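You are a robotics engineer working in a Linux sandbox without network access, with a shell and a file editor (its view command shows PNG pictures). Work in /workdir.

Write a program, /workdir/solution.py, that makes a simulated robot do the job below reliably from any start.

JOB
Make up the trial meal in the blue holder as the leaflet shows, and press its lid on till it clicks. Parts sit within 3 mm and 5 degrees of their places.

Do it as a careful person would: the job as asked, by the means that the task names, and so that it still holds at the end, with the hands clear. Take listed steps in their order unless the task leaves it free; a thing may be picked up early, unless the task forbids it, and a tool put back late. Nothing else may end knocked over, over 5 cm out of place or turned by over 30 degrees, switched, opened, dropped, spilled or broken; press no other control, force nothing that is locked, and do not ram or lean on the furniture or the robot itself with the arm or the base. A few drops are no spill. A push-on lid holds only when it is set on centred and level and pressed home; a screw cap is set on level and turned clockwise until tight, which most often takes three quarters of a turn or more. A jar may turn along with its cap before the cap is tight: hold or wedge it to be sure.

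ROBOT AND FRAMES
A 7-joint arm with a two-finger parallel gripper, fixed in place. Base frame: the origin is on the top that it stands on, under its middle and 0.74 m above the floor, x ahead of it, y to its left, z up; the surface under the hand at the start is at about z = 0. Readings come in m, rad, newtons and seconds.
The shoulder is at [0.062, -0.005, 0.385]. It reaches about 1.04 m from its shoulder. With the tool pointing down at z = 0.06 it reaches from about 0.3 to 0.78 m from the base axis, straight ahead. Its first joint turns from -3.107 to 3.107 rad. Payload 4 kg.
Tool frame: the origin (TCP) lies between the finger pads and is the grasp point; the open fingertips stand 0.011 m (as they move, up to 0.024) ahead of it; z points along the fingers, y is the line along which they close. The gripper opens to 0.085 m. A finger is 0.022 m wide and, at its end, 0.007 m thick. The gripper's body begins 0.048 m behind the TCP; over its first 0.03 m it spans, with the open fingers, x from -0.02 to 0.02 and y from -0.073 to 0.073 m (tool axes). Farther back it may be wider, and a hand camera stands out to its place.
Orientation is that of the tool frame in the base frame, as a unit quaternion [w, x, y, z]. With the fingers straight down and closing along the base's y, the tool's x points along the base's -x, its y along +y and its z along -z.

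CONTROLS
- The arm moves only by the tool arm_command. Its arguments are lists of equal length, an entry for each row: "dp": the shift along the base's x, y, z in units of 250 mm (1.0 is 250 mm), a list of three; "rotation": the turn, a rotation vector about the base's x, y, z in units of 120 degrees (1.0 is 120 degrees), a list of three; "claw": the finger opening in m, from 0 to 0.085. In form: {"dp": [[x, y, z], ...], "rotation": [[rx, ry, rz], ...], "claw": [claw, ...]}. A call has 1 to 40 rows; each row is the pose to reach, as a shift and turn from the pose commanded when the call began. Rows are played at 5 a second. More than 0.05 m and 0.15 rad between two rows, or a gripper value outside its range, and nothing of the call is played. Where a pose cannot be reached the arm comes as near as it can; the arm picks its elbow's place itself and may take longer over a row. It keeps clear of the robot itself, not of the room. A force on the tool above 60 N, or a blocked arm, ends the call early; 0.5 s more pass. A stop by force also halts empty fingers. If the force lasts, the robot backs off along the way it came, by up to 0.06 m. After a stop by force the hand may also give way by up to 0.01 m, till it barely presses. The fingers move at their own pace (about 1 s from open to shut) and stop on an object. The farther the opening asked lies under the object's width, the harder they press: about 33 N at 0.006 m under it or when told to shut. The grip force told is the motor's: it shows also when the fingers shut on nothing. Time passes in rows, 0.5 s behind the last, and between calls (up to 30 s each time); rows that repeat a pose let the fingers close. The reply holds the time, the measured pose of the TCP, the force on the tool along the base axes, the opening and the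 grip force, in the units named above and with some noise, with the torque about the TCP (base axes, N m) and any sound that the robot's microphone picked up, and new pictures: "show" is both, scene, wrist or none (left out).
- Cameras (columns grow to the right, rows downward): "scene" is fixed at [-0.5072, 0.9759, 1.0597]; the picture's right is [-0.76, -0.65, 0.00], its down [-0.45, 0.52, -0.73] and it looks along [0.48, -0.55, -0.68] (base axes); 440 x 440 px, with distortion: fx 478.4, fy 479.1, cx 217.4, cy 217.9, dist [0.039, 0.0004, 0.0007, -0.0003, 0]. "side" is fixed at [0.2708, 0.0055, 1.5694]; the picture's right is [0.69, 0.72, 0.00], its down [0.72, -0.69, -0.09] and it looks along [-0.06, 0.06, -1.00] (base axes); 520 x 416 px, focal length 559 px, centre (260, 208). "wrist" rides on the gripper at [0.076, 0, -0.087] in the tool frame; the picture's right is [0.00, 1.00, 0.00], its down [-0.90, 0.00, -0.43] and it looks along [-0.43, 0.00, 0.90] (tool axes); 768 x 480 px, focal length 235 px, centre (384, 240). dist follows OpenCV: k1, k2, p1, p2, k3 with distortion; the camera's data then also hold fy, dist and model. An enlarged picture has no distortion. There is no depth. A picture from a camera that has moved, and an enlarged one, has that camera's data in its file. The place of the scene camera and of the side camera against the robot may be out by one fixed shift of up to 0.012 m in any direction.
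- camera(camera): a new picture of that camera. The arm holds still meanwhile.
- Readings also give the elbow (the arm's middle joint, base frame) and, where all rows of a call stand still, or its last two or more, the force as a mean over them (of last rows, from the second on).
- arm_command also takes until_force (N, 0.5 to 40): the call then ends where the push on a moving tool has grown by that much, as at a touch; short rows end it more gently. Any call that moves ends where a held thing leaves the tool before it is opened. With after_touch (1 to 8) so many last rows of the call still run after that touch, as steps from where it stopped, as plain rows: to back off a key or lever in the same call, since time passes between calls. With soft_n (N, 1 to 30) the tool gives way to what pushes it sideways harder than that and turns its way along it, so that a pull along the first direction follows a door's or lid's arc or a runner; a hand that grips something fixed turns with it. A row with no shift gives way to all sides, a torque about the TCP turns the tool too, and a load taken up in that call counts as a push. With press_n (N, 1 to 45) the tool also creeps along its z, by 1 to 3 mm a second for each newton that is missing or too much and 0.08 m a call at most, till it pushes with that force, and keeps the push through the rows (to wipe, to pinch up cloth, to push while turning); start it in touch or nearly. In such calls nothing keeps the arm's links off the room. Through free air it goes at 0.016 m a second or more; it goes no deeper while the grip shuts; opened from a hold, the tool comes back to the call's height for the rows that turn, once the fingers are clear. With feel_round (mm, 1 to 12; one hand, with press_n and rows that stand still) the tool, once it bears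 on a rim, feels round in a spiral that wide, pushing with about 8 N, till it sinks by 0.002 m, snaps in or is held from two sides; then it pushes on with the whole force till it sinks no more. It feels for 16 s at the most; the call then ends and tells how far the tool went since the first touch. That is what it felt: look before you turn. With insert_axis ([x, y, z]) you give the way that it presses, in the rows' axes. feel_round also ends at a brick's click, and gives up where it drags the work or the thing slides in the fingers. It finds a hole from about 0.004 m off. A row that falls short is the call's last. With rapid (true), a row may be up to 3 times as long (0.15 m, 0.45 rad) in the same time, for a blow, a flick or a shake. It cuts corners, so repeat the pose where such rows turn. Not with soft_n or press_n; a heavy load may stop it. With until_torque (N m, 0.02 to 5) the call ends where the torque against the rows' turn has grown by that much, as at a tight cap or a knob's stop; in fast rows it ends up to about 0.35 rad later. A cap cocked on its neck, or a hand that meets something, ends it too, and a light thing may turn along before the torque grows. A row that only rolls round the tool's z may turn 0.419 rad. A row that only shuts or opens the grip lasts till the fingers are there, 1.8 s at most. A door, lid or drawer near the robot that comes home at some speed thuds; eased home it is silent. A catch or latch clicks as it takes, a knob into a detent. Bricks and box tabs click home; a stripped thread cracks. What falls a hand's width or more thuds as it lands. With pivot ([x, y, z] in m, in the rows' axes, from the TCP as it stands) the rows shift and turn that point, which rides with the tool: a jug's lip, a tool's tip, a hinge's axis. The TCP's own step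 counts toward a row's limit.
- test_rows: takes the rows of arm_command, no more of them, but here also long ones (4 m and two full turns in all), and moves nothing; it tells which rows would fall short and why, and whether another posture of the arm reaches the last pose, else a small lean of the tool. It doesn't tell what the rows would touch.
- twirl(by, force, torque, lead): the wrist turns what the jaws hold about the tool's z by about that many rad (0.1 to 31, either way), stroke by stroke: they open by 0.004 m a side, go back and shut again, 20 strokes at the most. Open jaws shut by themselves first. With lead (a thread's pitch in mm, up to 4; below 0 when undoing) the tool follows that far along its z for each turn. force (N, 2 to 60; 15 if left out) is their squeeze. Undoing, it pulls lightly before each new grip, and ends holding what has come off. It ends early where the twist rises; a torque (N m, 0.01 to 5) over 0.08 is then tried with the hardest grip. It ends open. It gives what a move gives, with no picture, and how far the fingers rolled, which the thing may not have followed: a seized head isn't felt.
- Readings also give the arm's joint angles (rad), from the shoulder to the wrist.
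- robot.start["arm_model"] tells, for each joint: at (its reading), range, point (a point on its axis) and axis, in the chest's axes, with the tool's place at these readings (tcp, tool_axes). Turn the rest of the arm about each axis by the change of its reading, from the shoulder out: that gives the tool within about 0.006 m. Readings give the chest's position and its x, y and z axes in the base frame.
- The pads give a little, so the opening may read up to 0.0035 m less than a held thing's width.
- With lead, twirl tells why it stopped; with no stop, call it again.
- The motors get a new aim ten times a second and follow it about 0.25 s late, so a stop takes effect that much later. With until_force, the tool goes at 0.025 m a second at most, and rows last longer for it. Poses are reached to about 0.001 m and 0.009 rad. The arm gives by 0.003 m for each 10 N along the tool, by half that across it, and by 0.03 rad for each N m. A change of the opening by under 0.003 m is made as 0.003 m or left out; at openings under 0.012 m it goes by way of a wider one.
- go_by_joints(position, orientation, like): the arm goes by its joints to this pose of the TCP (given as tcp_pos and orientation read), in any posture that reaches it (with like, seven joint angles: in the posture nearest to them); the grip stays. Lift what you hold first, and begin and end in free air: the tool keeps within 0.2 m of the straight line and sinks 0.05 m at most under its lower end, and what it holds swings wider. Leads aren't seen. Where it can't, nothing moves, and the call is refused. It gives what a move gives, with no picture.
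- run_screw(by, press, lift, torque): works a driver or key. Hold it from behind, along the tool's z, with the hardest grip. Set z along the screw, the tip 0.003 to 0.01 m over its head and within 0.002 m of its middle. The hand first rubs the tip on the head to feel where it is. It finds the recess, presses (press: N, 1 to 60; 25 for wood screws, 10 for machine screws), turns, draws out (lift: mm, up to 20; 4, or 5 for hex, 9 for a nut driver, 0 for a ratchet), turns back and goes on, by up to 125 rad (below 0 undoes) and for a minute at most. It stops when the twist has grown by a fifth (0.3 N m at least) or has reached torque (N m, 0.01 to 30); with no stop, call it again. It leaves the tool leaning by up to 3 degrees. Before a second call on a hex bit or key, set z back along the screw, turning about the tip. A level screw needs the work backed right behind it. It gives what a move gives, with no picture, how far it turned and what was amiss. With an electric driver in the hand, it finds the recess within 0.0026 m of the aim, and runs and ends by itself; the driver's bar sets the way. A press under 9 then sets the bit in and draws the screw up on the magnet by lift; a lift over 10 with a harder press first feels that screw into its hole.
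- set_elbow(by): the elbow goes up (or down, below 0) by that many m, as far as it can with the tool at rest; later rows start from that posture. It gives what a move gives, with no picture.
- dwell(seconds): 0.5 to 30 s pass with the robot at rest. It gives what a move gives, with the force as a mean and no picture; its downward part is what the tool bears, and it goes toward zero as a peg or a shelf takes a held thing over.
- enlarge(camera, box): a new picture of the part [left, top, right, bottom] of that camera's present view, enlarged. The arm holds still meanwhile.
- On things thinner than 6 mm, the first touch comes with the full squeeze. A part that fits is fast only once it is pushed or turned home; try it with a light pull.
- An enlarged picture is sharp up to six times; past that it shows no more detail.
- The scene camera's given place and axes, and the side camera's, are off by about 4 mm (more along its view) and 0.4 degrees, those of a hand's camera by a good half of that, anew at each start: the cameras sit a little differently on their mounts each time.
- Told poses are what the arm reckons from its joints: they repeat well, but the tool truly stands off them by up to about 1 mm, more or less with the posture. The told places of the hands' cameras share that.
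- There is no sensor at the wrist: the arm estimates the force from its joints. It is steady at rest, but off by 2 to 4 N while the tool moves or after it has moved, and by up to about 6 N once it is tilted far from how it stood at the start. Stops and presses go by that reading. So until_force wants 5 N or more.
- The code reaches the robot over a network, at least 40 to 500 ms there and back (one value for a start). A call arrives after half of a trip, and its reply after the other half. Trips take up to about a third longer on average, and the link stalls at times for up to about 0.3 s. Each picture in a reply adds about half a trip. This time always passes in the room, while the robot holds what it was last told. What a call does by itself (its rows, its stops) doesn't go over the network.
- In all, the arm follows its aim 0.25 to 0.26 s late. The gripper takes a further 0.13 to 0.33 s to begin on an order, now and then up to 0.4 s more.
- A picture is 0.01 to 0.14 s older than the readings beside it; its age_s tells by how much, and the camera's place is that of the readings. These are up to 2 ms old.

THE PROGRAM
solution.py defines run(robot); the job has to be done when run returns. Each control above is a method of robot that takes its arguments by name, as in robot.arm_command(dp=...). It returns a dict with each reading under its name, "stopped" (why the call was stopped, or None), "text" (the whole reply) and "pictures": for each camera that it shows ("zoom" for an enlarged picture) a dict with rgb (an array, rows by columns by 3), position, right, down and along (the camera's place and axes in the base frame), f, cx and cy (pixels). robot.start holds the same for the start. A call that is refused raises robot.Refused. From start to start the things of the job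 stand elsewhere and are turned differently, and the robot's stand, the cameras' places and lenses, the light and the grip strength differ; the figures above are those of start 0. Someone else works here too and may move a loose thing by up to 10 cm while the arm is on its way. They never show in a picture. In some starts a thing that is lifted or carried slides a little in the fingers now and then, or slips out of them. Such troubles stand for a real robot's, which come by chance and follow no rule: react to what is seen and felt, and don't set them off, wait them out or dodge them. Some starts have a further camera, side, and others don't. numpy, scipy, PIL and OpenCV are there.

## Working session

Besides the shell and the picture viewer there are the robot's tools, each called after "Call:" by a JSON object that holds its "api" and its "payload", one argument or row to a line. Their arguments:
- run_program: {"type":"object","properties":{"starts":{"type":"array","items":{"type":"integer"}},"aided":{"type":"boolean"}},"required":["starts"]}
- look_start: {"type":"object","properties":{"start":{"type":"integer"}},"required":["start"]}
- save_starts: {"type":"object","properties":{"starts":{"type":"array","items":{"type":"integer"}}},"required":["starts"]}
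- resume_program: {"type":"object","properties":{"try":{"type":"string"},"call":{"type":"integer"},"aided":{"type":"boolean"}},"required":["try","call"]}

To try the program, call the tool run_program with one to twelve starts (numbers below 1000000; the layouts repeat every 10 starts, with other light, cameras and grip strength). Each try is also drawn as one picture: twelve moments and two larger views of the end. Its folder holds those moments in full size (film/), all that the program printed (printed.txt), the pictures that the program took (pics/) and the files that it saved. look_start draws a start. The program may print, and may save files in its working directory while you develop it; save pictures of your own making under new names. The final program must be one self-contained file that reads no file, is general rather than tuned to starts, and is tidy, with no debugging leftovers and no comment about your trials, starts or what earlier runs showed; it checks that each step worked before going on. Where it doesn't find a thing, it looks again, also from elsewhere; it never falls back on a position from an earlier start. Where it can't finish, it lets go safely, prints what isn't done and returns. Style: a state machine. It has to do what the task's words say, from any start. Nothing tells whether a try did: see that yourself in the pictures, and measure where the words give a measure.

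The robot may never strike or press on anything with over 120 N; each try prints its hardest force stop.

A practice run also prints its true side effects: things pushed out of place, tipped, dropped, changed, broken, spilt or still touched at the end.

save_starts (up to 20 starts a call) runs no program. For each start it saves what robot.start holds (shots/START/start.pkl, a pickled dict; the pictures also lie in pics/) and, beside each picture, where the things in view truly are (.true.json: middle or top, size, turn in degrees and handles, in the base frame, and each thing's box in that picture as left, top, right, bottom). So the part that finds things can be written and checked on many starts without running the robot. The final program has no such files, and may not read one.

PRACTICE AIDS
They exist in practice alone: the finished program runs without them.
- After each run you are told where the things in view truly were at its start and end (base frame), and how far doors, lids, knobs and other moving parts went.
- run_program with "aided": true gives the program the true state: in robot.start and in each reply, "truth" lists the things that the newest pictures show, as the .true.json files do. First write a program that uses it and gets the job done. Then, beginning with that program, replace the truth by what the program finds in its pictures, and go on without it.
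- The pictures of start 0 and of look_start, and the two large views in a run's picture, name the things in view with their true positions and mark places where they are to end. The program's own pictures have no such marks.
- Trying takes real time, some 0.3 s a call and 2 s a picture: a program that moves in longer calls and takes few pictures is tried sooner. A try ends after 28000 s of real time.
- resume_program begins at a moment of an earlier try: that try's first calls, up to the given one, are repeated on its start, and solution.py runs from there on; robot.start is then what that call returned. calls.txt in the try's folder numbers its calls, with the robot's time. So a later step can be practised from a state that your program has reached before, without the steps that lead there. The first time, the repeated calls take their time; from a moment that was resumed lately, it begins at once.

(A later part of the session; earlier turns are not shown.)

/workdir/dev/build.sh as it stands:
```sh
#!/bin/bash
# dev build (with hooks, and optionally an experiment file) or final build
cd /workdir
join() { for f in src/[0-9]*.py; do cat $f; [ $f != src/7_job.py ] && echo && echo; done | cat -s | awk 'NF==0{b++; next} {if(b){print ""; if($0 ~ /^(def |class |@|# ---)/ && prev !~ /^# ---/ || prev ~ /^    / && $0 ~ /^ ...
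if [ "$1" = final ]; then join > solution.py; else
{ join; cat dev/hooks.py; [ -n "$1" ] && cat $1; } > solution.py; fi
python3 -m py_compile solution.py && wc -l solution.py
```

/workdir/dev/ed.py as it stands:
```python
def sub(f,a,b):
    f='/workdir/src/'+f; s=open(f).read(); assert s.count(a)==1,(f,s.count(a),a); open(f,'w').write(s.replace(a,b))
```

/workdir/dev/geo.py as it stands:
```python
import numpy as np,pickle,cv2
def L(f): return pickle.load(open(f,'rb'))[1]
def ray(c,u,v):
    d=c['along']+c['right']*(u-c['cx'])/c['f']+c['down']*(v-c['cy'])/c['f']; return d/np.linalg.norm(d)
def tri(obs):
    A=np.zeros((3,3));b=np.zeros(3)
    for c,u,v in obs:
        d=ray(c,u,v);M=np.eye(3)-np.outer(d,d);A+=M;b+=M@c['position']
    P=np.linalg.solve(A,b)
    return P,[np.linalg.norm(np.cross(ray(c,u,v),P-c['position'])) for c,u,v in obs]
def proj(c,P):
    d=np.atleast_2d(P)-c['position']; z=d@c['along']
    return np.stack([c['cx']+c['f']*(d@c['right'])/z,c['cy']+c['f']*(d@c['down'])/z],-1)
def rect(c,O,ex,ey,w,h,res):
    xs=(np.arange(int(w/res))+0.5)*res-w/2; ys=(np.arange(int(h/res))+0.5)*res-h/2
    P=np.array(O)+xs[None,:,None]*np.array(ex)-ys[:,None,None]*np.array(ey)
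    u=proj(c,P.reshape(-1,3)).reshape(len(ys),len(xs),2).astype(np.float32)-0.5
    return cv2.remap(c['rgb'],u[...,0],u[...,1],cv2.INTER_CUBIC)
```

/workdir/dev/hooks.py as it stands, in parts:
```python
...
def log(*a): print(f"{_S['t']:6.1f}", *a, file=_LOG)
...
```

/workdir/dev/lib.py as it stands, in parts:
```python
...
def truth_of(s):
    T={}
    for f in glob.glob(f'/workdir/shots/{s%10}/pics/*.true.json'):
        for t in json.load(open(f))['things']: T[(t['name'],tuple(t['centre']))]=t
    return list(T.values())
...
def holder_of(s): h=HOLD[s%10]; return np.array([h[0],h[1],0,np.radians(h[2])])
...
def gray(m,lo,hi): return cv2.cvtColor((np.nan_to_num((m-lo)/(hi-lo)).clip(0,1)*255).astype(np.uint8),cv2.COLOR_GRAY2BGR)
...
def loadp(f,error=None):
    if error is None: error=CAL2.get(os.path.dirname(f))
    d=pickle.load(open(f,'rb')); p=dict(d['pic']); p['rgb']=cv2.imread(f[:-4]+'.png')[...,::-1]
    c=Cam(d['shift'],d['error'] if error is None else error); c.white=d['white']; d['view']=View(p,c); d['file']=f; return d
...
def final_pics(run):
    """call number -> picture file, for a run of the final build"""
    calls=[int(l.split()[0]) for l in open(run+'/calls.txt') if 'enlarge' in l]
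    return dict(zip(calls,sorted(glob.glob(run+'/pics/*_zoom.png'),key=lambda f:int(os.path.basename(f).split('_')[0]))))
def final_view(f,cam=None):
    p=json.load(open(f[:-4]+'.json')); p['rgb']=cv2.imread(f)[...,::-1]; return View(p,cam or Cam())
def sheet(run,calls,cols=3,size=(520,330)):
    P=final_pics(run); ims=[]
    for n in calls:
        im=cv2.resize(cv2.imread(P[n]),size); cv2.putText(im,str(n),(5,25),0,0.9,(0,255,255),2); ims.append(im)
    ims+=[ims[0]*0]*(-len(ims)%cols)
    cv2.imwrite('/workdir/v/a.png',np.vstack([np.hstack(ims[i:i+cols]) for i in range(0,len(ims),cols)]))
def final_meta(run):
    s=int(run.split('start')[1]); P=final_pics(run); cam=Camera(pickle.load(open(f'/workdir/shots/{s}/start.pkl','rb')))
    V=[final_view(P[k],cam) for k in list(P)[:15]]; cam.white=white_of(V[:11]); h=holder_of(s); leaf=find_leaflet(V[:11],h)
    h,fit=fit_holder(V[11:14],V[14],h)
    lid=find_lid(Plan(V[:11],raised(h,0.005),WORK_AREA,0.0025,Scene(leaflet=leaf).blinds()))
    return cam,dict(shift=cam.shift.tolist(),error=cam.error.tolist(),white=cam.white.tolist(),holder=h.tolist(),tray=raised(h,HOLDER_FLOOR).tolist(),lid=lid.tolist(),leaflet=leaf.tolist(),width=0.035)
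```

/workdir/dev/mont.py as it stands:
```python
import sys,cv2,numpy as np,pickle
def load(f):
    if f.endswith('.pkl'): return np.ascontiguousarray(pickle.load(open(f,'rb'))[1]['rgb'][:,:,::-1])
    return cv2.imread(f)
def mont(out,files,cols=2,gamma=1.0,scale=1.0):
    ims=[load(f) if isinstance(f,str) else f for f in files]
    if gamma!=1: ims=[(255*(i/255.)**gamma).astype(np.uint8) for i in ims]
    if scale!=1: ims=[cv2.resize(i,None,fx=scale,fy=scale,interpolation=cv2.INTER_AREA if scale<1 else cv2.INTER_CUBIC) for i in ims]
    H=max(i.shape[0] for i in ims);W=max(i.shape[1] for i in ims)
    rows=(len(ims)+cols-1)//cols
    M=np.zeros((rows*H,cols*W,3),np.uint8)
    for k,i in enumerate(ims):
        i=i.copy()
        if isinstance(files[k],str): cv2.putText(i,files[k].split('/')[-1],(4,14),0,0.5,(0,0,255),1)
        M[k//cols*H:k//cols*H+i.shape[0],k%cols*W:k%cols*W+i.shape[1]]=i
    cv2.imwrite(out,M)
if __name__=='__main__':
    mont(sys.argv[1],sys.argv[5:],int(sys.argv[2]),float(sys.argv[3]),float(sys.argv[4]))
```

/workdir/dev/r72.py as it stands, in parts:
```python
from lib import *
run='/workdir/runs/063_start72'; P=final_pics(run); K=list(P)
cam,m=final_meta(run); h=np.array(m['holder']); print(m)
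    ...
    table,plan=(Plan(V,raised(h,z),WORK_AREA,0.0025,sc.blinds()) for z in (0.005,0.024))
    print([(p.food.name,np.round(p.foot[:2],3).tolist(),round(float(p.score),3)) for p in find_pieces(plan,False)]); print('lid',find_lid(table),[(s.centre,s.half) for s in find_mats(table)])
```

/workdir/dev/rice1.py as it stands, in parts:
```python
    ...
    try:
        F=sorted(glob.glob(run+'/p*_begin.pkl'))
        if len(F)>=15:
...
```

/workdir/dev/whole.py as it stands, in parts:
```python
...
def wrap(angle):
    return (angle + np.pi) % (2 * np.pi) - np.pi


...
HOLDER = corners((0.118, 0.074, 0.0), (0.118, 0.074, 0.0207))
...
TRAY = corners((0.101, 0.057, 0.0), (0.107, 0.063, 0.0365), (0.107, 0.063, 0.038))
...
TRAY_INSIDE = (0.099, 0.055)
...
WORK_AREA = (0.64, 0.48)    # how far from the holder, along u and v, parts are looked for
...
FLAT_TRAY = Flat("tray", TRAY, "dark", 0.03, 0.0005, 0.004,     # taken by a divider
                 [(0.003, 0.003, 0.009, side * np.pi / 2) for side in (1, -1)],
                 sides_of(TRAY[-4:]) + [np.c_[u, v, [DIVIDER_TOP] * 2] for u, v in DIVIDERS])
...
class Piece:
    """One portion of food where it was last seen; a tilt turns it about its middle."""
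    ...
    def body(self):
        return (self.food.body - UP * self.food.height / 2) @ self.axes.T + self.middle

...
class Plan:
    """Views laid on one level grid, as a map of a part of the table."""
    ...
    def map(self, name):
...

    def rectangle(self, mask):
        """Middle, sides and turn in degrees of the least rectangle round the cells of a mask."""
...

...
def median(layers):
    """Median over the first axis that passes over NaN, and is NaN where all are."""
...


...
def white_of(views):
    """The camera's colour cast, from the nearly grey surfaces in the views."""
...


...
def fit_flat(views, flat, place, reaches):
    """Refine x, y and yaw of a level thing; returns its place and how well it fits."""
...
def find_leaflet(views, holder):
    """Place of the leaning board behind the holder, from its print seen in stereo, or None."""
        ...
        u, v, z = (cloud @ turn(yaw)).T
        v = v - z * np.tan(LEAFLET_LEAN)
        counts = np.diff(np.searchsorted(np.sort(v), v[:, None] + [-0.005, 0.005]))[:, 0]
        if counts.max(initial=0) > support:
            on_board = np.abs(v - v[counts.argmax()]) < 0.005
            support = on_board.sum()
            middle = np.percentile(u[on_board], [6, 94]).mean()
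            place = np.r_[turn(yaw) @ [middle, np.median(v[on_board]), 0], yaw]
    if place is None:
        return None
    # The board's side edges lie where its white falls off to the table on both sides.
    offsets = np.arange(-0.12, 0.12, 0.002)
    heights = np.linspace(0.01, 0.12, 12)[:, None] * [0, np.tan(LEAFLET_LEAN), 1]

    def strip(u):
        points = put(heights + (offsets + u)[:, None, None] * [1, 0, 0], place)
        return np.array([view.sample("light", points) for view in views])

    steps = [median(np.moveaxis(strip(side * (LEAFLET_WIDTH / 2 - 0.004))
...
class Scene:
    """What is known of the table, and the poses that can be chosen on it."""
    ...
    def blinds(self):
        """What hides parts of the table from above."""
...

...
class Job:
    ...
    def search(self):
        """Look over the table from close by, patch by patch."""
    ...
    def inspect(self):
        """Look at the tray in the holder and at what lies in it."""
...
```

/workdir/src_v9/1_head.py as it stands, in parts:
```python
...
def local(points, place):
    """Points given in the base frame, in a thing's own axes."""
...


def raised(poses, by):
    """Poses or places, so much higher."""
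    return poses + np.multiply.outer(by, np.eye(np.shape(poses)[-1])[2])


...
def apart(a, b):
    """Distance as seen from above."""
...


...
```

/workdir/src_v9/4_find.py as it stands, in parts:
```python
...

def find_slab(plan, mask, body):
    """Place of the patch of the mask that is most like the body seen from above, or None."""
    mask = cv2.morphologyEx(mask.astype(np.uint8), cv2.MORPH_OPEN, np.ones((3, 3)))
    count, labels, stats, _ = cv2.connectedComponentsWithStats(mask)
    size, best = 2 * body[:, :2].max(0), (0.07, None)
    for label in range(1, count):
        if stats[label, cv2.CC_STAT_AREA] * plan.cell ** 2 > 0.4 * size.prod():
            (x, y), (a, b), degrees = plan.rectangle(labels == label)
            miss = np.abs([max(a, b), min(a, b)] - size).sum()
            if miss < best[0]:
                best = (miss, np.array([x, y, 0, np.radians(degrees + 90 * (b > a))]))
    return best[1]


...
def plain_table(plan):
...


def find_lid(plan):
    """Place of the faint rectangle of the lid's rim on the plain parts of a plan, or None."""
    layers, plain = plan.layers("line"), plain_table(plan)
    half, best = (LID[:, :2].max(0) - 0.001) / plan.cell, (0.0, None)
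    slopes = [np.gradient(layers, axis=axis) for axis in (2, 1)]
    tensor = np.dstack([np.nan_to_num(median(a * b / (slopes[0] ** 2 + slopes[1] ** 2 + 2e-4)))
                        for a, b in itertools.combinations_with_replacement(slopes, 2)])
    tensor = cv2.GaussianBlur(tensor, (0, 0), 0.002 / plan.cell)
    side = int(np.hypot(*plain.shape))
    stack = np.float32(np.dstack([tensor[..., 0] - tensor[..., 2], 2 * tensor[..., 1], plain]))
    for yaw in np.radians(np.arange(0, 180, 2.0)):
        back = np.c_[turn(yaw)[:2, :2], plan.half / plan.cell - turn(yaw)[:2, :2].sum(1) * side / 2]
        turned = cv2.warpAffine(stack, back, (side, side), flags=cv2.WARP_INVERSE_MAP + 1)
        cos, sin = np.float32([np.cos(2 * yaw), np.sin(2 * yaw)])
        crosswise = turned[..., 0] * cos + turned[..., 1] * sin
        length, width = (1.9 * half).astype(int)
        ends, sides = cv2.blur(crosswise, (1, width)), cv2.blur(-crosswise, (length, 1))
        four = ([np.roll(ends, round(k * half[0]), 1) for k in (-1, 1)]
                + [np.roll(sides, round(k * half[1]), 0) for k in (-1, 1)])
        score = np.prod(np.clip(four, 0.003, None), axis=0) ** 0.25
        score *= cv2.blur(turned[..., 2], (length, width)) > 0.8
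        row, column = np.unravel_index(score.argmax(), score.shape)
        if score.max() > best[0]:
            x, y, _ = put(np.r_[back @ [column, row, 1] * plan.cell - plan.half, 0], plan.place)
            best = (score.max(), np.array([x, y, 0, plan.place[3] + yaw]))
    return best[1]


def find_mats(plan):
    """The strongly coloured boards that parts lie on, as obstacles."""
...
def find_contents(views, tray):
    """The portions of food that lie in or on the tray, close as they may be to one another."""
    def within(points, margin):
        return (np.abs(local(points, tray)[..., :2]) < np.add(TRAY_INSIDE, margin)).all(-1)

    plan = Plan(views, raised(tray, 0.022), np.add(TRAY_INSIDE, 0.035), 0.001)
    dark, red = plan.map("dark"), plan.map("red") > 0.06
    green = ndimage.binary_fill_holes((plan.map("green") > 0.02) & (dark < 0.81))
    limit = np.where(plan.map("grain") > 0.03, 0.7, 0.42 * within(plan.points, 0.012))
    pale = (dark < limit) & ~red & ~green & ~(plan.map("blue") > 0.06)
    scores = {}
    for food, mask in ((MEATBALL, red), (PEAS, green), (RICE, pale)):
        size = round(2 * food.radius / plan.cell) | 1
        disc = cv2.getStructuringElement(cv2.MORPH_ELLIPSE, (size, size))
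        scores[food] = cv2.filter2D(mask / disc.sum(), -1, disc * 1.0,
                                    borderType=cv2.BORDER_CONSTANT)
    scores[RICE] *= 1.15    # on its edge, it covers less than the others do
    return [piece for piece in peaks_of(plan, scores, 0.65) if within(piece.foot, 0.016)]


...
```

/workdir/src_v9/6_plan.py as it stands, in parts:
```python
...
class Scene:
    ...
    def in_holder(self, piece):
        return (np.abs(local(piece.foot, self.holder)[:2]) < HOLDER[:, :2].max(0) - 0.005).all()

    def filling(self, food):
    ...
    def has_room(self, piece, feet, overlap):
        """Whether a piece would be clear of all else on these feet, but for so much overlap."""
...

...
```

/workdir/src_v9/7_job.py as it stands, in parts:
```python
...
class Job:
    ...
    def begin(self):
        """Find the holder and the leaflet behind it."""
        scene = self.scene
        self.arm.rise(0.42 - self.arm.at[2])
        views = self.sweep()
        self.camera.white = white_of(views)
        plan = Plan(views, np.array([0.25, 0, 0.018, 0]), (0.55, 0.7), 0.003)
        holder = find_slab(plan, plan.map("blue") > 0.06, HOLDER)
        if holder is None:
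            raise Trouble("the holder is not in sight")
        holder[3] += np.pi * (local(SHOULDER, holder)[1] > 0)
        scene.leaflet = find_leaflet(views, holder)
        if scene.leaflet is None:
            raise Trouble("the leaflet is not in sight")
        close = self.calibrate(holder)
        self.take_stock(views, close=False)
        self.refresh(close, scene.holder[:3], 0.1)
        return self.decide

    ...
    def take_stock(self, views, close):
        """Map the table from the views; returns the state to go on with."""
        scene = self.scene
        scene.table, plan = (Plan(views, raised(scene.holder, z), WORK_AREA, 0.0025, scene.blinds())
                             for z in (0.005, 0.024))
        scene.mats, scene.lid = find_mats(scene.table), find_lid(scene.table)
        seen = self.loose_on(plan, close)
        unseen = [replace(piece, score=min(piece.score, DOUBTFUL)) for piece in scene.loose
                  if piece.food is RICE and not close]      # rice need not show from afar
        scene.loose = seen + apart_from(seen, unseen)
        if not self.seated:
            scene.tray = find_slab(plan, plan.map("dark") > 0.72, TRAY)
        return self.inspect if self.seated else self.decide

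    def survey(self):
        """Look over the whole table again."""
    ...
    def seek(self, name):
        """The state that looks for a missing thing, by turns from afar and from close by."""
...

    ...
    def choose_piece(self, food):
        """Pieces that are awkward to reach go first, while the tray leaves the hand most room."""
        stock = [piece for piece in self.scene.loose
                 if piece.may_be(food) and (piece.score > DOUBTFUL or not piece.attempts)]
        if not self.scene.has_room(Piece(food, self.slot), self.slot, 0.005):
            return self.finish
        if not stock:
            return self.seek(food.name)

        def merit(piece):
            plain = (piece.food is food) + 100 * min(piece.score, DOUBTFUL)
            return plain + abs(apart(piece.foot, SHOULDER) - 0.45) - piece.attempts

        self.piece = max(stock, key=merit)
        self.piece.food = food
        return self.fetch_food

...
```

```bash
cd /workdir/dev; python3 - <<'E'
from ed import sub
sub('1_head.py','''def raised(poses, by):''','''def within(points, place, half):
    """Whether points lie over the rectangle of this half length and half width at a place."""
    return (np.abs(local(points, place)[..., :2]) < half).all(-1)


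def raised(poses, by):''')
sub('4_find.py','''def find_lid(plan):
    """Place of the faint rectangle of the lid's rim on the plain parts of a plan, or None."""
    layers, plain = plan.layers("line"), plain_table(plan)
''','''def find_lid(plan, trays):
    """Place of the faint rectangle of the lid's rim on the plain parts of a plan, or None.

    The given places of the holder and the tray are left out: in glare they look much like it.
    """
    layers, plain = plan.layers("line"), plain_table(plan)
    for place in trays:
        plain &= ~within(plan.points, place, HOLDER[:, :2].max(0))
''')
sub('4_find.py','''    def within(points, margin):
        return (np.abs(local(points, tray)[..., :2]) < np.add(TRAY_INSIDE, margin)).all(-1)

''','''    def in_tray(points, margin):
        return within(points, tray, np.add(TRAY_INSIDE, margin))

''')
sub('4_find.py','0.42 * within(plan.points, 0.012)','0.42 * in_tray(plan.points, 0.012)')
sub('4_find.py','if within(piece.foot, 0.016)]','if in_tray(piece.foot, 0.016)]')
sub('6_plan.py','''        return (np.abs(local(piece.foot, self.holder)[:2]) < HOLDER[:, :2].max(0) - 0.005).all()
''','''        return within(piece.foot, self.holder, HOLDER[:, :2].max(0) - 0.005)
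''')
sub('7_job.py','''        scene.mats, scene.lid = find_mats(scene.table), find_lid(scene.table)
''','')
sub('7_job.py','''            scene.tray = find_slab(plan, plan.map("dark") > 0.72, TRAY)
''','''            scene.tray = find_slab(plan, plan.map("dark") > 0.72, TRAY)
        trays = [place for place in (scene.holder, scene.tray) if place is not None]
        scene.mats, scene.lid = find_mats(scene.table), find_lid(scene.table, trays)
''')
sub('7_job.py','''        if not self.scene.has_room(Piece(food, self.slot), self.slot, 0.005):
            return self.finish
        if not stock:
            return self.seek(food.name)
''','''        if not self.scene.has_room(Piece(food, self.slot), self.slot, 0.005):
            return self.seek(f"room for a {food.name}")
        if not stock:
            return self.seek(food.name)
''')
E
sed -i 's/find_lid(Plan(V\[:11\],raised(h,0.005),WORK_AREA,0.0025,Scene(leaflet=leaf).blinds()))/find_lid(Plan(V[:11],raised(h,0.005),WORK_AREA,0.0025,Scene(leaflet=leaf).blinds()),[h])/' lib.py; sed -i 's/find_lid(table)/find_lid(table,[h])/' r72.py; grep -n "within\|find_lid" ../src/*.py; python3 r72.py | grep "^lid"
cat > tray1.py <<'E'
from lib import *
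D=pickle.load(open('/tmp/rice_maps.pkl','rb')); D.pop(125)
for th in (0.6,0.64,0.68,0.72,0.75,0.78,0.81):
    bad=[]; 
    for s,d in sorted(D.items()):
        plan=Plan([],d['place'],WORK_AREA,0.0025); t=[t for t in truth_of(s) if 'tray' in t['name']][0]
        p=find_slab(plan,d['maps']['dark'].astype(np.float32)>th,TRAY)
        if p is None or apart(p,t['centre'])>0.012: bad.append((s,None if p is None else round(1000*apart(p,t['centre']))))
    print(th,len(bad),bad[:14])
E
python3 tray1.py
```

```text
../src/1_head.py:54:def within(points, place, half):
../src/3_vision.py:125:    Each stage seeks the edges anew, in a signal and within a reach.  prior(parameters) may give
../src/4_find.py:189:def find_lid(plan, trays):
../src/4_find.py:196:        plain &= ~within(plan.points, place, HOLDER[:, :2].max(0))
../src/4_find.py:282:        return within(points, tray, np.add(TRAY_INSIDE, margin))
../src/6_plan.py:118:        return within(piece.foot, self.holder, HOLDER[:, :2].max(0) - 0.005)
../src/7_job.py:180:        scene.mats, scene.lid = find_mats(scene.table), find_lid(scene.table, trays)
lid [ 0.293 -0.038  0.    -0.07 ] [(array([0.297, 0.609, 0.   ]), (0.06573840230703354, 0.12480993568897247, 0.011))]
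lid [ 0.293 -0.038  0.    -0.07 ] [(array([0.297, 0.608, 0.   ]), (0.06589347869157791, 0.12480996549129486, 0.011))]
0.6 32 [(30, 607), (32, 403), (34, 13), (37, 290), (38, 316), (41, 329), (43, None), (50, None), (51, 304), (52, 330), (54, 273), (58, 343), (60, 388), (62, None)]
0.64 18 [(30, 381), (32, 360), (34, 276), (39, 14), (43, 303), (50, 17), (52, 335), (60, 384), (62, 396), (113, 321), (117, 284), (120, 382), (124, 482), (132, None)]
0.68 3 [(30, None), (124, 272), (140, 387)]
0.72 1 [(30, 14)]
0.75 0 []
0.78 0 []
0.81 0 []
```

```bash
cd /workdir/dev; cat > r72b.py <<'E'
from lib import *
run='/workdir/runs/063_start72'; P=final_pics(run); K=list(P)
cam,m=final_meta(run); h=np.array(m['holder']); sc=Scene(holder=h,leaflet=np.array(m['leaflet'])); ims=[]
for k0 in (0,K.index(84)):
    V=[final_view(P[k],cam) for k in K[k0:k0+11]]
    plan=Plan(V,raised(h,0.024),WORK_AREA,0.0025,sc.blinds()); d=plan.map('dark')
    ims.append(np.vstack([np.nan_to_num(np.exp(plan.map('colour'))-20).clip(0,255).astype(np.uint8)[...,::-1],gray(d,0.5,0.83)]))
    print([ (th,find_slab(plan,d>th,TRAY)) for th in (0.66,0.72,0.76,0.79)])
cv2.imwrite('/workdir/v/a.png',np.hstack(ims))
D=pickle.load(open('/tmp/rice_maps.pkl','rb')); D.pop(125); o=[]
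for s,d in sorted(D.items()):
    plan=Plan([],d['place'],WORK_AREA,0.0025); t=[t for t in truth_of(s) if 'tray' in t['name']][0]
    m=within(plan.points,np.r_[t['centre'][:2],0,np.radians(t['yaw'])],(0.1,0.056)); o.append((np.round(np.nanpercentile(d['maps']['dark'][m].astype(float),[10,50]),2).tolist(),s))
print(sorted(o)[:12])
E
python3 r72b.py
```

```text
[(0.66, array([0.287, 0.446, 0.   , 3.121])), (0.72, array([0.286, 0.448, 0.   , 3.123])), (0.76, array([0.284, 0.448, 0.   , 0.   ])), (0.79, array([0.283, 0.45 , 0.   , 3.107]))]
[(0.66, array([0.237, 0.199, 0.   , 1.571])), (0.72, array([0.236, 0.2  , 0.   , 1.595])), (0.76, None), (0.79, None)]
[([0.78, 0.82], 40), ([0.78, 0.82], 70), ([0.78, 0.82], 148), ([0.79, 0.82], 35), ([0.79, 0.82], 68), ([0.79, 0.82], 100), ([0.79, 0.82], 110), ([0.8, 0.82], 31), ([0.8, 0.82], 42), ([0.8, 0.82], 44), ([0.8, 0.82], 54), ([0.8, 0.82], 104)]
```

View /workdir/v/a.png

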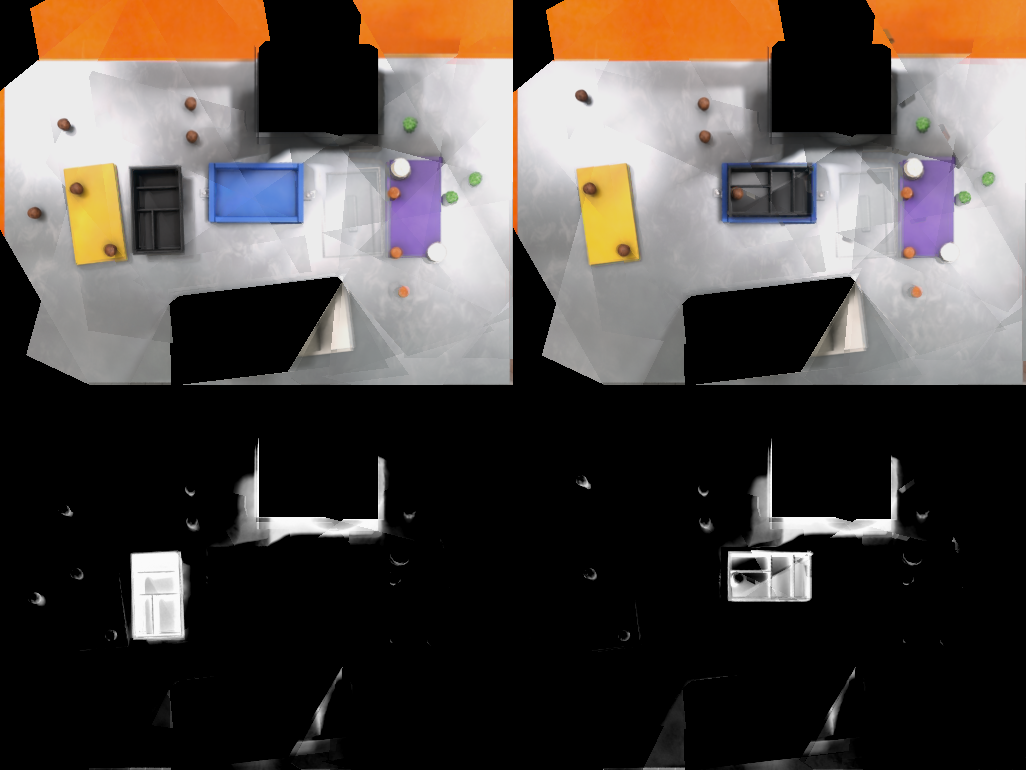

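```bash
cd /workdir/dev; python3 - <<'E'
from ed import sub
sub('4_find.py','''def find_slab(plan, mask, body):
    """Place of the patch of the mask that is most like the body seen from above, or None."""
    mask = cv2.morphologyEx(mask.astype(np.uint8), cv2.MORPH_OPEN, np.ones((3, 3)))
    count, labels, stats, _ = cv2.connectedComponentsWithStats(mask)
    size, best = 2 * body[:, :2].max(0), (0.07, None)
    for label in range(1, count):
        if stats[label, cv2.CC_STAT_AREA] * plan.cell ** 2 > 0.4 * size.prod():
            (x, y), (a, b), degrees = plan.rectangle(labels == label)
            miss = np.abs([max(a, b), min(a, b)] - size).sum()
            if miss < best[0]:
                best = (miss, np.array([x, y, 0, np.radians(degrees + 90 * (b > a))]))
    return best[1]
''','''def find_slab(plan, body, signal, levels):
    """Place of the patch that is most like the body seen from above, or None.

    A patch is where the signal is over one of the levels, the earlier of which count for more.
    """
    layer, size, best = plan.map(signal), 2 * body[:, :2].max(0), (0.08, None)
    for rank, level in enumerate(levels):
        mask = cv2.morphologyEx(np.uint8(layer > level), cv2.MORPH_OPEN, np.ones((3, 3)))
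        count, labels, stats, _ = cv2.connectedComponentsWithStats(mask)
        for label in range(1, count):
            if stats[label, cv2.CC_STAT_AREA] * plan.cell ** 2 > 0.4 * size.prod():
                (x, y), (a, b), degrees = plan.rectangle(labels == label)
                miss = np.abs([max(a, b), min(a, b)] - size).sum() + 0.015 * rank
                if miss < best[0]:
                    best = (miss, np.array([x, y, 0, np.radians(degrees + 90 * (b > a))]))
    return best[1]
''')
sub('7_job.py','find_slab(plan, plan.map("blue") > 0.06, HOLDER)','find_slab(plan, HOLDER, "blue", (0.06, 0.04))')
sub('7_job.py','find_slab(plan, plan.map("dark") > 0.72, TRAY)','find_slab(plan, TRAY, "dark", (0.77, 0.72, 0.66, 0.58))')
E
cat > tray2.py <<'E'
from lib import *
D=pickle.load(open('/tmp/rice_maps.pkl','rb')); D.pop(125); o=[]; oh=[]
for s,d in sorted(D.items()):
    plan=Plan([],d['place'],WORK_AREA,0.0025); t=[t for t in truth_of(s) if 'tray' in t['name']][0]; plan.map=lambda k:d['maps'][k].astype(np.float32)
    p=find_slab(plan,TRAY,'dark',(0.77,0.72,0.66,0.58)); o.append((round(1000*float(apart(p,t['centre']))),round(abs(float(np.degrees(wrap(2*(p[3]-np.radians(t['yaw'])))/2))),1),s))
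    p=find_slab(plan,HOLDER,'blue',(0.06,0.04)); oh.append((round(1000*float(apart(p,holder_of(s)))),s))
print(sorted(o)[-6:],max(x[1] for x in o)); print(sorted(oh)[-6:])
E
python3 tray2.py
cat > surv.py <<'E'
"""All later surveys of all runs: is the lid found, and would the seated tray be?"""
from lib import *
runs=sorted(glob.glob('/workdir/runs/0[3-6]*_start*'))[int(sys.argv[1])::2]
for run in runs:
    s=int(run.split('start')[1].split('_')[0])
    F=sorted(glob.glob(run+'/p*_survey.pkl'))
    if len(F)<11: continue
    F=F[:11]; Ds=[loadp(f) for f in F]; m=Ds[0]
    if m['tray'] is None or apart(m['tray'],m['holder'])>0.01: continue
    V=[d['view'] for d in Ds]; h=m['holder']; T=[t for d in Ds for t in (d['truth'] or []) if 'lid' in t['name']]
    table,plan=(Plan(V,raised(h,z),WORK_AREA,0.0025,Scene(leaflet=m['leaflet']).blinds()) for z in (0.005,0.024))
    lid=find_lid(table,[h]); tr=find_slab(plan,TRAY,'dark',(0.77,0.72,0.66,0.58))
    print(os.path.basename(run),'lid',T and round(1000*apart(lid,T[0]['centre'])),'tray',tr is not None and round(1000*apart(tr,h)),end=' | ',flush=True)
E
(python3 surv.py 0 > /tmp/s0.txt 2>&1 &); sleep 2; python3 surv.py 1; sleep 8; cat /tmp/s0.txt
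```

```text
[(6, 1.0, 39), (6, 1.1, 62), (6, 2.1, 142), (7, 1.1, 150), (8, 0.3, 30), (8, 1.0, 140)] 2.1
[(5, 66), (5, 68), (6, 37), (6, 64), (6, 67), (7, 62)]
031_start52 lid 3 tray 3 | 031_start58 lid 2 tray 5 | 036_start101 lid 4 tray 2 | 036_start105 lid 2 tray 1 | 037_start110 lid 2 tray 3 | 037_start114 lid 1 tray 4 | 038_start110 lid 2 tray 4 | 038_start113 lid 2 tray 4 | 038_start117 lid 2 tray 1 | 039_start111 lid 2 tray 1 | 039_start113 lid 3 tray 4 | 039_start120 lid 2 tray 4 | 040_start111 lid 2 tray 1 | 040_start126 lid 5 tray 2 | 041_start125 lid 4 tray 2 | 043_start125 lid 1 tray 2 | 044_start131 lid 2 tray 0 | 045_start134 lid 2 tray 4 | 045_start140 lid 2 tray 4 | 045_start148 lid 2 tray 5 | 059_start68 lid 3 tray 4 | 031_start55 lid 2 tray 2 | 031_start57 lid 3 tray 3 | 036_start100 lid 3 tray 2 | 036_start102 lid 3 tray 4 | 036_start104 lid 1 tray 4 | 036_start106 lid 3 tray 2 | 037_start111 lid 2 tray 5 | 037_start115 lid 2 tray 1 | 038_start116 lid 1 tray 3 | 038_start118 lid 3 tray 6 | 039_start112 lid 1 tray 3 | 039_start118 lid 3 tray 5 | 039_start124 lid 4 tray 5 | 040_start125 lid 1 tray 3 | 040_start127 lid 3 tray 5 | 042_start125 lid 1 tray 1 | 044_start130 lid 1 tray 3 | 044_start132 lid 1 tray 4 | 044_start134 lid 2 tray 4 | 044_start136 lid 3 tray 3 | 045_start137 lid 3 tray 5 | 045_start139 lid 2 tray 3 | 045_start144 lid 4 tray 3 | 054_start134 lid 2 tray 5 | 054_start142 lid 1 tray 4 | 059_start105 lid 1 tray 3 | 
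```

```bash
cd /workdir; sed -n 70,100p dev/hooks.py | cut -c1-260; python3 - <<'E'
import re,glob,collections
import numpy as np
F=collections.defaultdict(list)
for f in sorted(glob.glob('/workdir/runs/03[6-9]*/log.txt')+glob.glob('/workdir/runs/0[4-5]*/log.txt')):
    st=''
    for l in open(f):
        m=re.search(r'STATE (\w+)',l)
        if m: st=m[1]
        m=re.search(r'\s(fit_flat|identify|locate|fit_holder)\s(.*)',l)
        if m and len(F[st,m[1]])<1: print(st,l.strip()[:200])
        if m: F[st,m[1]].append((m[2],f.split('/')[3]))
import pickle; pickle.dump(dict(F),open('/tmp/F.pkl','wb'))
E
cat runs/0[3-6]*/printed.txt | grep -v "^Not done\|made up" | sed 's/row [0-9]*//' | cut -c1-90 | sort | uniq -c | sort -rn | head -30
```

```text
    r = _ff(views, flat, place, *a)
    if _S['state'] != 'inspect': log('   fit', flat.name, np.round((r[0] - place)[:2] * 1000, 1), round(float(r[1]), 2), _near(flat.name, r[0]))
    return r
_id = identify
def identify(views, piece, *a):
    r = _id(views, piece, *a)
    T = [t for t in (_S['truth'] or []) if any(f.name in t['name'] for f in RECIPE)]
    t = T and min(T, key=lambda t: np.linalg.norm(t['centre'] - r.middle))
    if _S['state'] == 'examine' or np.any(r.tilt) or (t and (r.food.name not in t['name'] or apart(t['centre'], r.middle) > 0.002)):
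        log('   identify', len(views), r.food.name, 'z', round(r.middle[2] * 1000), 'tilt', round(np.degrees(np.hypot(*r.tilt))), 'score', round(float(r.score), 2), *(('| truth', t['name'], 'tilt', t['tilt'], 'err', np.round((r.middle - t['centre']) * 1000), '
    return r
_run = run
def run(robot):
    try: _run(_Spy(robot))
    except Exception:
        log(_tb.format_exc()); print(_tb.format_exc()[-900:])


def resumed(robot, meta):
    """A job in the state of an earlier try (for experiments)."""
    Camera.__init__ = lambda self, start: None
    j = Job(robot); c = j.scene; _S['job'] = j
    j.camera.shift, j.camera.error, j.camera.white = (np.array(meta[k]) for k in ('shift', 'error', 'white'))
    j.camera.white = j.camera.white.astype(np.float32)
    c.holder, c.tray, c.lid, c.leaflet = (None if meta[k] is None else np.array(meta[k]) for k in ('holder', 'tray', 'lid', 'leaflet'))
    j.seated = True; j.arm.claw = meta['width']
    return j
examine 260.7    identify 5 meatball z 27 tilt 0 score 0.86 | truth frozen meatball tilt 32 err [-0.  0. -1.] uv [19.9, -0.5]
fetch_food 955.0    identify 2 gravy pellet z 13 tilt 98 score 0.96 | truth gravy pellet tilt 94 err [-1. -1. -1.] uv [15.9, 126.6]
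     80 place_food: SIMULATED slip
     42 retrieve: there is no room for the fingers at the tray
     36 place_food: stopped in : the held thing left the tool; the commanded pose is now the measu
     35 fetch_food: the fingers met something on their way down
     30 press_lid: SIMULATED slip
     29 put_aside: out of reach
     29 fetch_food: the fingers did not shut on a pea portion
     25 survey: out of reach
     22 seat_tray: SIMULATED slip
     19 nudge: the fingers met something on their way down
     18 place_food: its place in the tray is taken
     16 inspect: the tray does not sit in the holder
     15 looking for the tray
     13 fetch_food: stopped in : the held thing left the tool; the commanded pose is now the measu
     10 fetch_food: a meatball is not where it was
      9 looking for the rice portion
      6 looking for the gravy pellet
      6 chest axes: [[1.0, 0.0, 0.0], [0.0, 1.0, 0.0], [0.0, 0.0, 1.0]]
      5 fetch_tray: the tray does not show where it was
      5 fetch_tray: the fingers met something on their way down
      4 put_aside: stopped in : the held thing left the tool; the commanded pose is now the measur
      4 gripper_width: 0.0333
      4 chest position: [0.0, 0.0, 0.3847]
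      3 seat_tray: stopped in : the held thing left the tool; the commanded pose is now the measur
      3 inspect: out of reach
      3 fetch_food: the fingers did not shut on a meatball
      3 fetch_food the fingers met something on their way down
      3 fetch_food stopped in : the held thing left the tool; the commanded pose is now the measur
      3 None [0.1807, 0.172, 0.2368] [1.546, 0.113, 0.749, 2.447, -0.208, 0.675, -0.635] [0.0679, 
      3 None [0.1639, 0.1497, 0.2809] [1.133, -0.12, 0.169, 2.431, 0.017, 0.834, -0.977] [0.0439, 
```

```bash
cd /workdir; python3 - <<'E'
import re,glob,collections
F=collections.defaultdict(list)
for f in sorted(glob.glob('/workdir/runs/03[6-9]*/log.txt')+glob.glob('/workdir/runs/0[4-5]*/log.txt')):
    st=''
    for l in open(f):
        m=re.search(r'STATE (\w+)',l)
        if m: st=m[1]
        m=re.search(r' fit (\w+) \[(.*?)\] ([\d.]+)',l)
        if m and max(abs(float(x)) for x in m[2].split())<12: F[st].append((float(m[3]),f.split('/')[3][:-0 or None]))
for k,v in F.items(): print(k,len(v),sorted(v)[:9])
E
cd dev; cat > marg.py <<'E'
from lib import *
import whole
runs=sorted(glob.glob('/workdir/runs/03[6-9]*_start*')+glob.glob('/workdir/runs/0[45]*_start*'))[int(sys.argv[1])::2]; o=[];ms=[]
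for run in runs:
    F=sorted(glob.glob(run+'/p*_inspect.pkl'))
    for f in F[::3]:
        d=loadp(f,pickle.load(open(f,'rb'))['error']); 
        if d['truth'] and not [t for t in d['truth'] if 'tray' in t['name'] and apart(t['centre'],d['holder'])<0.003 and t['tilt']<1]: continue
        tray,fit=fit_flat([d['view']],FLAT_TRAY,d['tray'],(0.005,0.002)); o.append((round(float(fit),2),round(1000*float(apart(tray,d['holder'])),1),f.split('/',3)[3][:-12]))
print(len(o),sorted(o)[:6],sorted(o,key=lambda x:-x[1])[:4])
E
(python3 marg.py 0 > /tmp/s0.txt 2>&1 &); sleep 2; python3 marg.py 1; sleep 8; cat /tmp/s0.txt
```

```text
fetch_tray 107 [(0.39, '054_start144'), (0.47, '054_start145'), (0.47, '054_start145'), (0.47, '054_start148'), (0.52, '054_start144'), (0.53, '054_start144'), (0.53, '054_start144'), (0.53, '054_start144'), (0.57, '054_start145')]
fetch_lid 74 [(0.87, '044_start131'), (0.88, '059_start105'), (0.88, '059_start111'), (0.9, '039_start118'), (0.9, '054_start141'), (0.91, '044_start130'), (0.91, '045_start137'), (0.91, '056_start150'), (0.91, '056_start151')]
check_lid 43 [(0.78, '059_start105'), (0.82, '038_start116'), (0.84, '045_start140'), (0.85, '045_start144'), (0.85, '057_start156'), (0.86, '044_start136'), (0.86, '045_start134'), (0.86, '045_start138'), (0.88, '039_start112')]
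279 [(0.93, 0.4, '059_start68/p0149'), (0.93, 0.4, '059_start68/p0409'), (0.94, 1.3, '039_start120/p0532'), (0.95, 0.8, '037_start114/p0545'), (0.95, 0.9, '038_start110/p0271'), (0.96, 0.5, '036_start103/p0200')] [(1.0, 2.2, '057_start156/p0380'), (1.0, 2.1, '057_start156/p0258'), (1.0, 2.1, '057_start156/p0309'), (1.0, 2.1, '057_start156/p0503')]
323 [(0.81, 0.4, '044_start136/p0060'), (0.83, 1.3, '039_start124/p0124'), (0.88, 0.7, '039_start124/p0508'), (0.89, 0.9, '036_start102/p0436'), (0.91, 0.5, '039_start124/p0571'), (0.93, 0.4, '044_start134/p0166')] [(1.0, 2.5, '038_start112/p0640'), (1.0, 2.1, '036_start106/p0222'), (1.0, 2.1, '036_start106/p0539'), (0.95, 2.0, '044_start134/p0060')]
```

```bash
cd /workdir/dev; cat > leaf.py <<'E'
from lib import *
import whole,inspect
D=pickle.load(open('/tmp/rice_maps.pkl','rb')); D.pop(125)
if sys.argv[1]=='0':
  for L_ in range(10):
    A=np.array([d['leaf'] for s,d in D.items() if s%10==L_]); A[:,3]=wrap(A[:,3]); m=np.median(A,0)
    print(L_,len(A),m,'max dev mm',np.round(np.abs(local(A[:,:3],m)[:,:2]).max(0)*1000),'deg',np.round(np.degrees(np.abs(A[:,3]-m[3]).max())))
src=inspect.getsource(whole.find_leaflet).replace("    if place is None:\n        return None\n","    return support\n"); exec(src,whole.__dict__); o=[]
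for s,d in sorted(D.items())[int(sys.argv[1])::2]:
    run=d['run']; F=sorted(glob.glob(run+'/p*_begin.pkl'))
    V=[loadp(f,np.zeros(6))['view'] for f in F[:11]] if F else [final_view(f) for f in list(final_pics(run).values())[:11]]
    w=white_of(V)
    for v in V: v.camera.white=w
    o.append((int(whole.find_leaflet(V,holder_of(s))),s))
print(sorted(o)[:8],np.median([x[0] for x in o]))
E
(python3 leaf.py 1 > /tmp/s0.txt 2>&1 &); sleep 2; python3 leaf.py 0; sleep 8; cat /tmp/s0.txt
```

```text
0 11 [ 0.482  0.189  0.    -1.431] max dev mm [2. 6.] deg 0.0
1 9 [ 0.482 -0.171  0.    -2.251] max dev mm [3. 8.] deg 1.0
2 9 [ 0.474  0.196  0.    -1.676] max dev mm [2. 7.] deg 1.0
3 8 [ 0.485  0.279  0.    -1.763] max dev mm [7. 7.] deg 1.0
4 10 [ 0.474  0.162  0.    -1.484] max dev mm [3. 7.] deg 1.0
5 9 [ 0.499 -0.175  0.    -2.548] max dev mm [4. 6.] deg 1.0
6 9 [ 0.498 -0.166  0.    -2.443] max dev mm [4. 6.] deg 1.0
7 7 [ 0.476 -0.166  0.    -2.269] max dev mm [ 2. 10.] deg 1.0
8 6 [ 0.463  0.197  0.    -1.676] max dev mm [1. 6.] deg 0.0
9 5 [ 0.582 -0.082  0.    -2.443] max dev mm [2. 5.] deg 1.0
[(236, 69), (279, 59), (292, 36), (303, 51), (320, 145), (324, 55), (341, 46), (344, 67)] 413.0
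[(258, 155), (266, 39), (285, 139), (300, 41), (309, 52), (311, 35), (320, 43), (336, 37)] 401.0
```

```bash
cd /workdir; cat dev/judge.py; python3 dev/judge.py <<'E'
71|311 -28 27 -135|349 -44 27 348 3 27 372 -21 27 324 -21 27 396 3 27 372 26 27 322 32 21 344 54 21 297 8 21 309 -70 24 270 -32 24 253 -85 23 229 -59 23 280 -110 23|311 -28 52 45
73|241 199 27 -90|278 249 27 244 216 27 278 282 27 244 250 27 278 217 27 243 283 27 203 282 21 204 216 21 205 248 21 214 170 24 268 170 24 241 119 23 204 119 23 277 119 23|241 199 52 90
74|240 151 27 -90|279 167 27 244 166 27 244 233 27 278 233 27 243 200 27 277 200 27 203 233 21 205 166 21 204 200 21 268 120 24 213 120 24 241 70 23 278 70 23 204 70 23|240 151 52 90
75|381 43 27 -135|395 50 27 467 74 27 418 74 27 442 97 27 419 27 26 443 50 27 391 102 21 414 125 21 368 79 21 379 2 24 341 41 24 350 -40 23 299 11 23 325 -14 23|381 43 52 45
76|380 42 27 -135|466 74 27 395 51 27 418 28 27 418 74 27 441 97 27 442 50 27 389 102 21 412 126 21 366 79 21 379 1 24 340 39 24 299 11 23 324 -15 23 351 -40 23|380 42 52 45
E
cd dev; python3 fake.py 2 | tail -2; ./build.sh
```

```text
"""stdin lines: start | tray x y z yaw | 14 x (x y z) | lid x y z yaw   (mm, degrees)"""
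import sys, numpy as np
from scipy.optimize import linear_sum_assignment as lsa
HOLD={0:(240,200,-90),2:(240,200,-90),3:(240,200,-90),4:(240,150,-90),8:(240,150,-90),1:(311.1,-28.3,-135),7:(311.1,-28.3,-135),5:(381.8,42.4,-135),6:(381.8,42.4,-135),9:(381.8,42.4,-135)}
S=[[(u,v) for u in(-82.3,-49,-15.7) for v in(38,4)],[(u,-36) for u in(-82.3,-49,-15.7)],[(31,27.2),(31,-27.2)],[(80,0),(80,36.3),(80,-36.3)]]
Z=[(26,27),(21,22),(24,24),(23,23)]
for l in sys.stdin:
    if not l.strip(): continue
    s,t,f,d=[np.array(p.replace(',',' ').split(),float) for p in l.split('|')]; s=int(s[0]); f=f.reshape(-1,3); assert len(f)==14
    h=HOLD[s%10]; out=[]
    for o in (t[:2],h[:2]):
        a=np.radians(h[2]); uv=(f[:,:2]-o)@np.array([[np.cos(a),-np.sin(a)],[np.sin(a),np.cos(a)]]); k=0; E=[]
        for sl in S:
            D=np.linalg.norm(uv[k:k+len(sl),None]-np.array(sl),axis=2); E+=list(D[lsa(D)]); k+=len(sl)
        out.append(max(E))
    zs=all(z[0]<=x<=z[1] for x,z in zip(f[:,2],[z for z,sl in zip(Z,S) for _ in sl]))
    print(s,f'food vs tray {out[0]:.1f} vs holder {out[1]:.1f} heights ok {zs} | tray {np.hypot(*(t[:2]-h[:2])):.1f} z {t[2]} yaw {t[3]-h[2]} | lid {np.hypot(*(d[:2]-t[:2])):.1f} z {d[2]} yaw {(d[3]-h[2]+90)%180-90}')
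71 food vs tray 1.8 vs holder 1.7 heights ok True | tray 0.3 z 27.0 yaw 0.0 | lid 0.0 z 52.0 yaw 0.0
73 food vs tray 2.6 vs holder 1.6 heights ok True | tray 1.4 z 27.0 yaw 0.0 | lid 0.0 z 52.0 yaw 0.0
74 food vs tray 2.0 vs holder 1.7 heights ok True | tray 1.0 z 27.0 yaw 0.0 | lid 0.0 z 52.0 yaw 0.0
75 food vs tray 1.7 vs holder 1.3 heights ok True | tray 1.0 z 27.0 yaw 0.0 | lid 0.0 z 52.0 yaw 0.0
76 food vs tray 1.9 vs holder 2.5 heights ok True | tray 1.8 z 27.0 yaw 0.0 | lid 0.0 z 52.0 yaw 0.0
The meal is made up and closed.
2 14 rows 2409 calls 298 nudges 9 aside 0 m5/-12 m0/0 m3/0 m1/0 m3/0 m3/0 g1/8 g7/0 g9/0 r5/16 r3/4 p1/20 p1/12 p13/16 87s
2191 solution.py
```

Call:
{"api": "run_program", "payload": {
  "starts": [72,162],
  "aided": true
}}

```text
start 72: the program ran to its end; ended at 1285 s after 590 calls; force stops 0; side effects: none; picture: runs/065_start72/film.png
truly, at the start (base frame, m): four-part tray middle [0.286, 0.446, 0.019], turned 178.0 degrees; frozen meatball middle [0.232, 0.649, 0.025], turned 173.0 degrees; frozen meatball middle [0.016, 0.365, 0.015], turned 79.0 degrees; frozen meatball middle [0.292, 0.761, 0.015], turned 179.0 degrees; frozen meatball middle [0.385, 0.564, 0.025], turned -144.0 degrees; frozen meatball middle [0.069, 0.685, 0.015], turned -170.0 degrees; frozen meatball middle [0.098, 0.362, 0.015], turned -135.0 degrees; gravy pellet middle [0.391, -0.15, 0.02], turned 131.0 degrees; gravy pellet middle [0.242, -0.145, 0.02], turned 177.0 degrees; gravy pellet middle [0.49, -0.171, 0.01], turned 18.0 degrees; rice portion middle [0.39, -0.252, 0.022], turned -135.0 degrees; rice portion middle [0.182, -0.162, 0.022], turned -23.0 degrees; pea portion middle [0.206, -0.347, 0.011], turned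 173.0 degrees; pea portion middle [0.066, -0.181, 0.011], turned 144.0 degrees; pea portion middle [0.25, -0.289, 0.011], turned 35.0 degrees; clear lid middle [0.292, -0.039, 0.013], turned -3.0 degrees
truly, at the end (base frame, m): four-part tray middle [0.24, 0.201, 0.027], turned -90.0 degrees; frozen meatball middle [0.278, 0.216, 0.027], turned 100.0 degrees; frozen meatball middle [0.244, 0.217, 0.027], turned 37.0 degrees; frozen meatball middle [0.244, 0.283, 0.027], turned -165.0 degrees; frozen meatball middle [0.278, 0.249, 0.027], turned -126.0 degrees; frozen meatball middle [0.277, 0.282, 0.027], turned 108.0 degrees; frozen meatball middle [0.244, 0.25, 0.027], turned -177.0 degrees; gravy pellet middle [0.204, 0.216, 0.021], turned 161.0 degrees; gravy pellet middle [0.204, 0.283, 0.021], turned -153.0 degrees; gravy pellet middle [0.203, 0.25, 0.021], turned 45.0 degrees; rice portion middle [0.267, 0.169, 0.024], turned -76.0 degrees; rice portion middle [0.214, 0.17, 0.024], turned 50.0 degrees; pea portion middle [0.24, 0.12, 0.023], turned -56.0 degrees; pea portion middle [0.203, 0.119, 0.023], turned -56.0 degrees; pea portion middle [0.277, 0.121, 0.023], turned -166.0 degrees; clear lid middle [0.24, 0.201, 0.052], turned 90.0 degrees
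looking for the rice portion
looking for the rice portion
The meal is made up and closed.

start 162: the program ran to its end; ended at 925 s after 458 calls; force stops 0; side effects: none; picture: runs/065_start162/film.png
truly, at the start (base frame, m): four-part tray middle [0.286, 0.446, 0.019], turned 178.0 degrees; frozen meatball middle [0.232, 0.649, 0.025], turned 173.0 degrees; frozen meatball middle [0.016, 0.365, 0.015], turned 79.0 degrees; frozen meatball middle [0.292, 0.761, 0.015], turned 179.0 degrees; frozen meatball middle [0.385, 0.564, 0.025], turned -144.0 degrees; frozen meatball middle [0.069, 0.685, 0.015], turned -170.0 degrees; frozen meatball middle [0.098, 0.362, 0.015], turned -135.0 degrees; gravy pellet middle [0.391, -0.15, 0.02], turned 131.0 degrees; gravy pellet middle [0.242, -0.145, 0.02], turned 177.0 degrees; gravy pellet middle [0.49, -0.171, 0.01], turned 18.0 degrees; rice portion middle [0.39, -0.252, 0.022], turned -135.0 degrees; rice portion middle [0.182, -0.162, 0.022], turned -23.0 degrees; pea portion middle [0.206, -0.347, 0.011], turned 173.0 degrees; pea portion middle [0.066, -0.181, 0.011], turned 144.0 degrees; pea portion middle [0.25, -0.289, 0.011], turned 35.0 degrees; clear lid middle [0.292, -0.039, 0.013], turned -3.0 degrees
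truly, at the end (base frame, m): four-part tray middle [0.24, 0.201, 0.027], turned -90.0 degrees; frozen meatball middle [0.278, 0.216, 0.027], turned 100.0 degrees; frozen meatball middle [0.244, 0.216, 0.027], turned 36.0 degrees; frozen meatball middle [0.245, 0.282, 0.027], turned -164.0 degrees; frozen meatball middle [0.277, 0.251, 0.027], turned -127.0 degrees; frozen meatball middle [0.278, 0.282, 0.027], turned 107.0 degrees; frozen meatball middle [0.244, 0.25, 0.027], turned -178.0 degrees; gravy pellet middle [0.204, 0.217, 0.021], turned 161.0 degrees; gravy pellet middle [0.204, 0.282, 0.021], turned -136.0 degrees; gravy pellet middle [0.204, 0.25, 0.021], turned 46.0 degrees; rice portion middle [0.267, 0.169, 0.024], turned -105.0 degrees; rice portion middle [0.213, 0.17, 0.024], turned 50.0 degrees; pea portion middle [0.24, 0.121, 0.023], turned -56.0 degrees; pea portion middle [0.204, 0.12, 0.023], turned -54.0 degrees; pea portion middle [0.276, 0.12, 0.023], turned 167.0 degrees; clear lid middle [0.24, 0.201, 0.052], turned 90.0 degrees
The meal is made up and closed.
```

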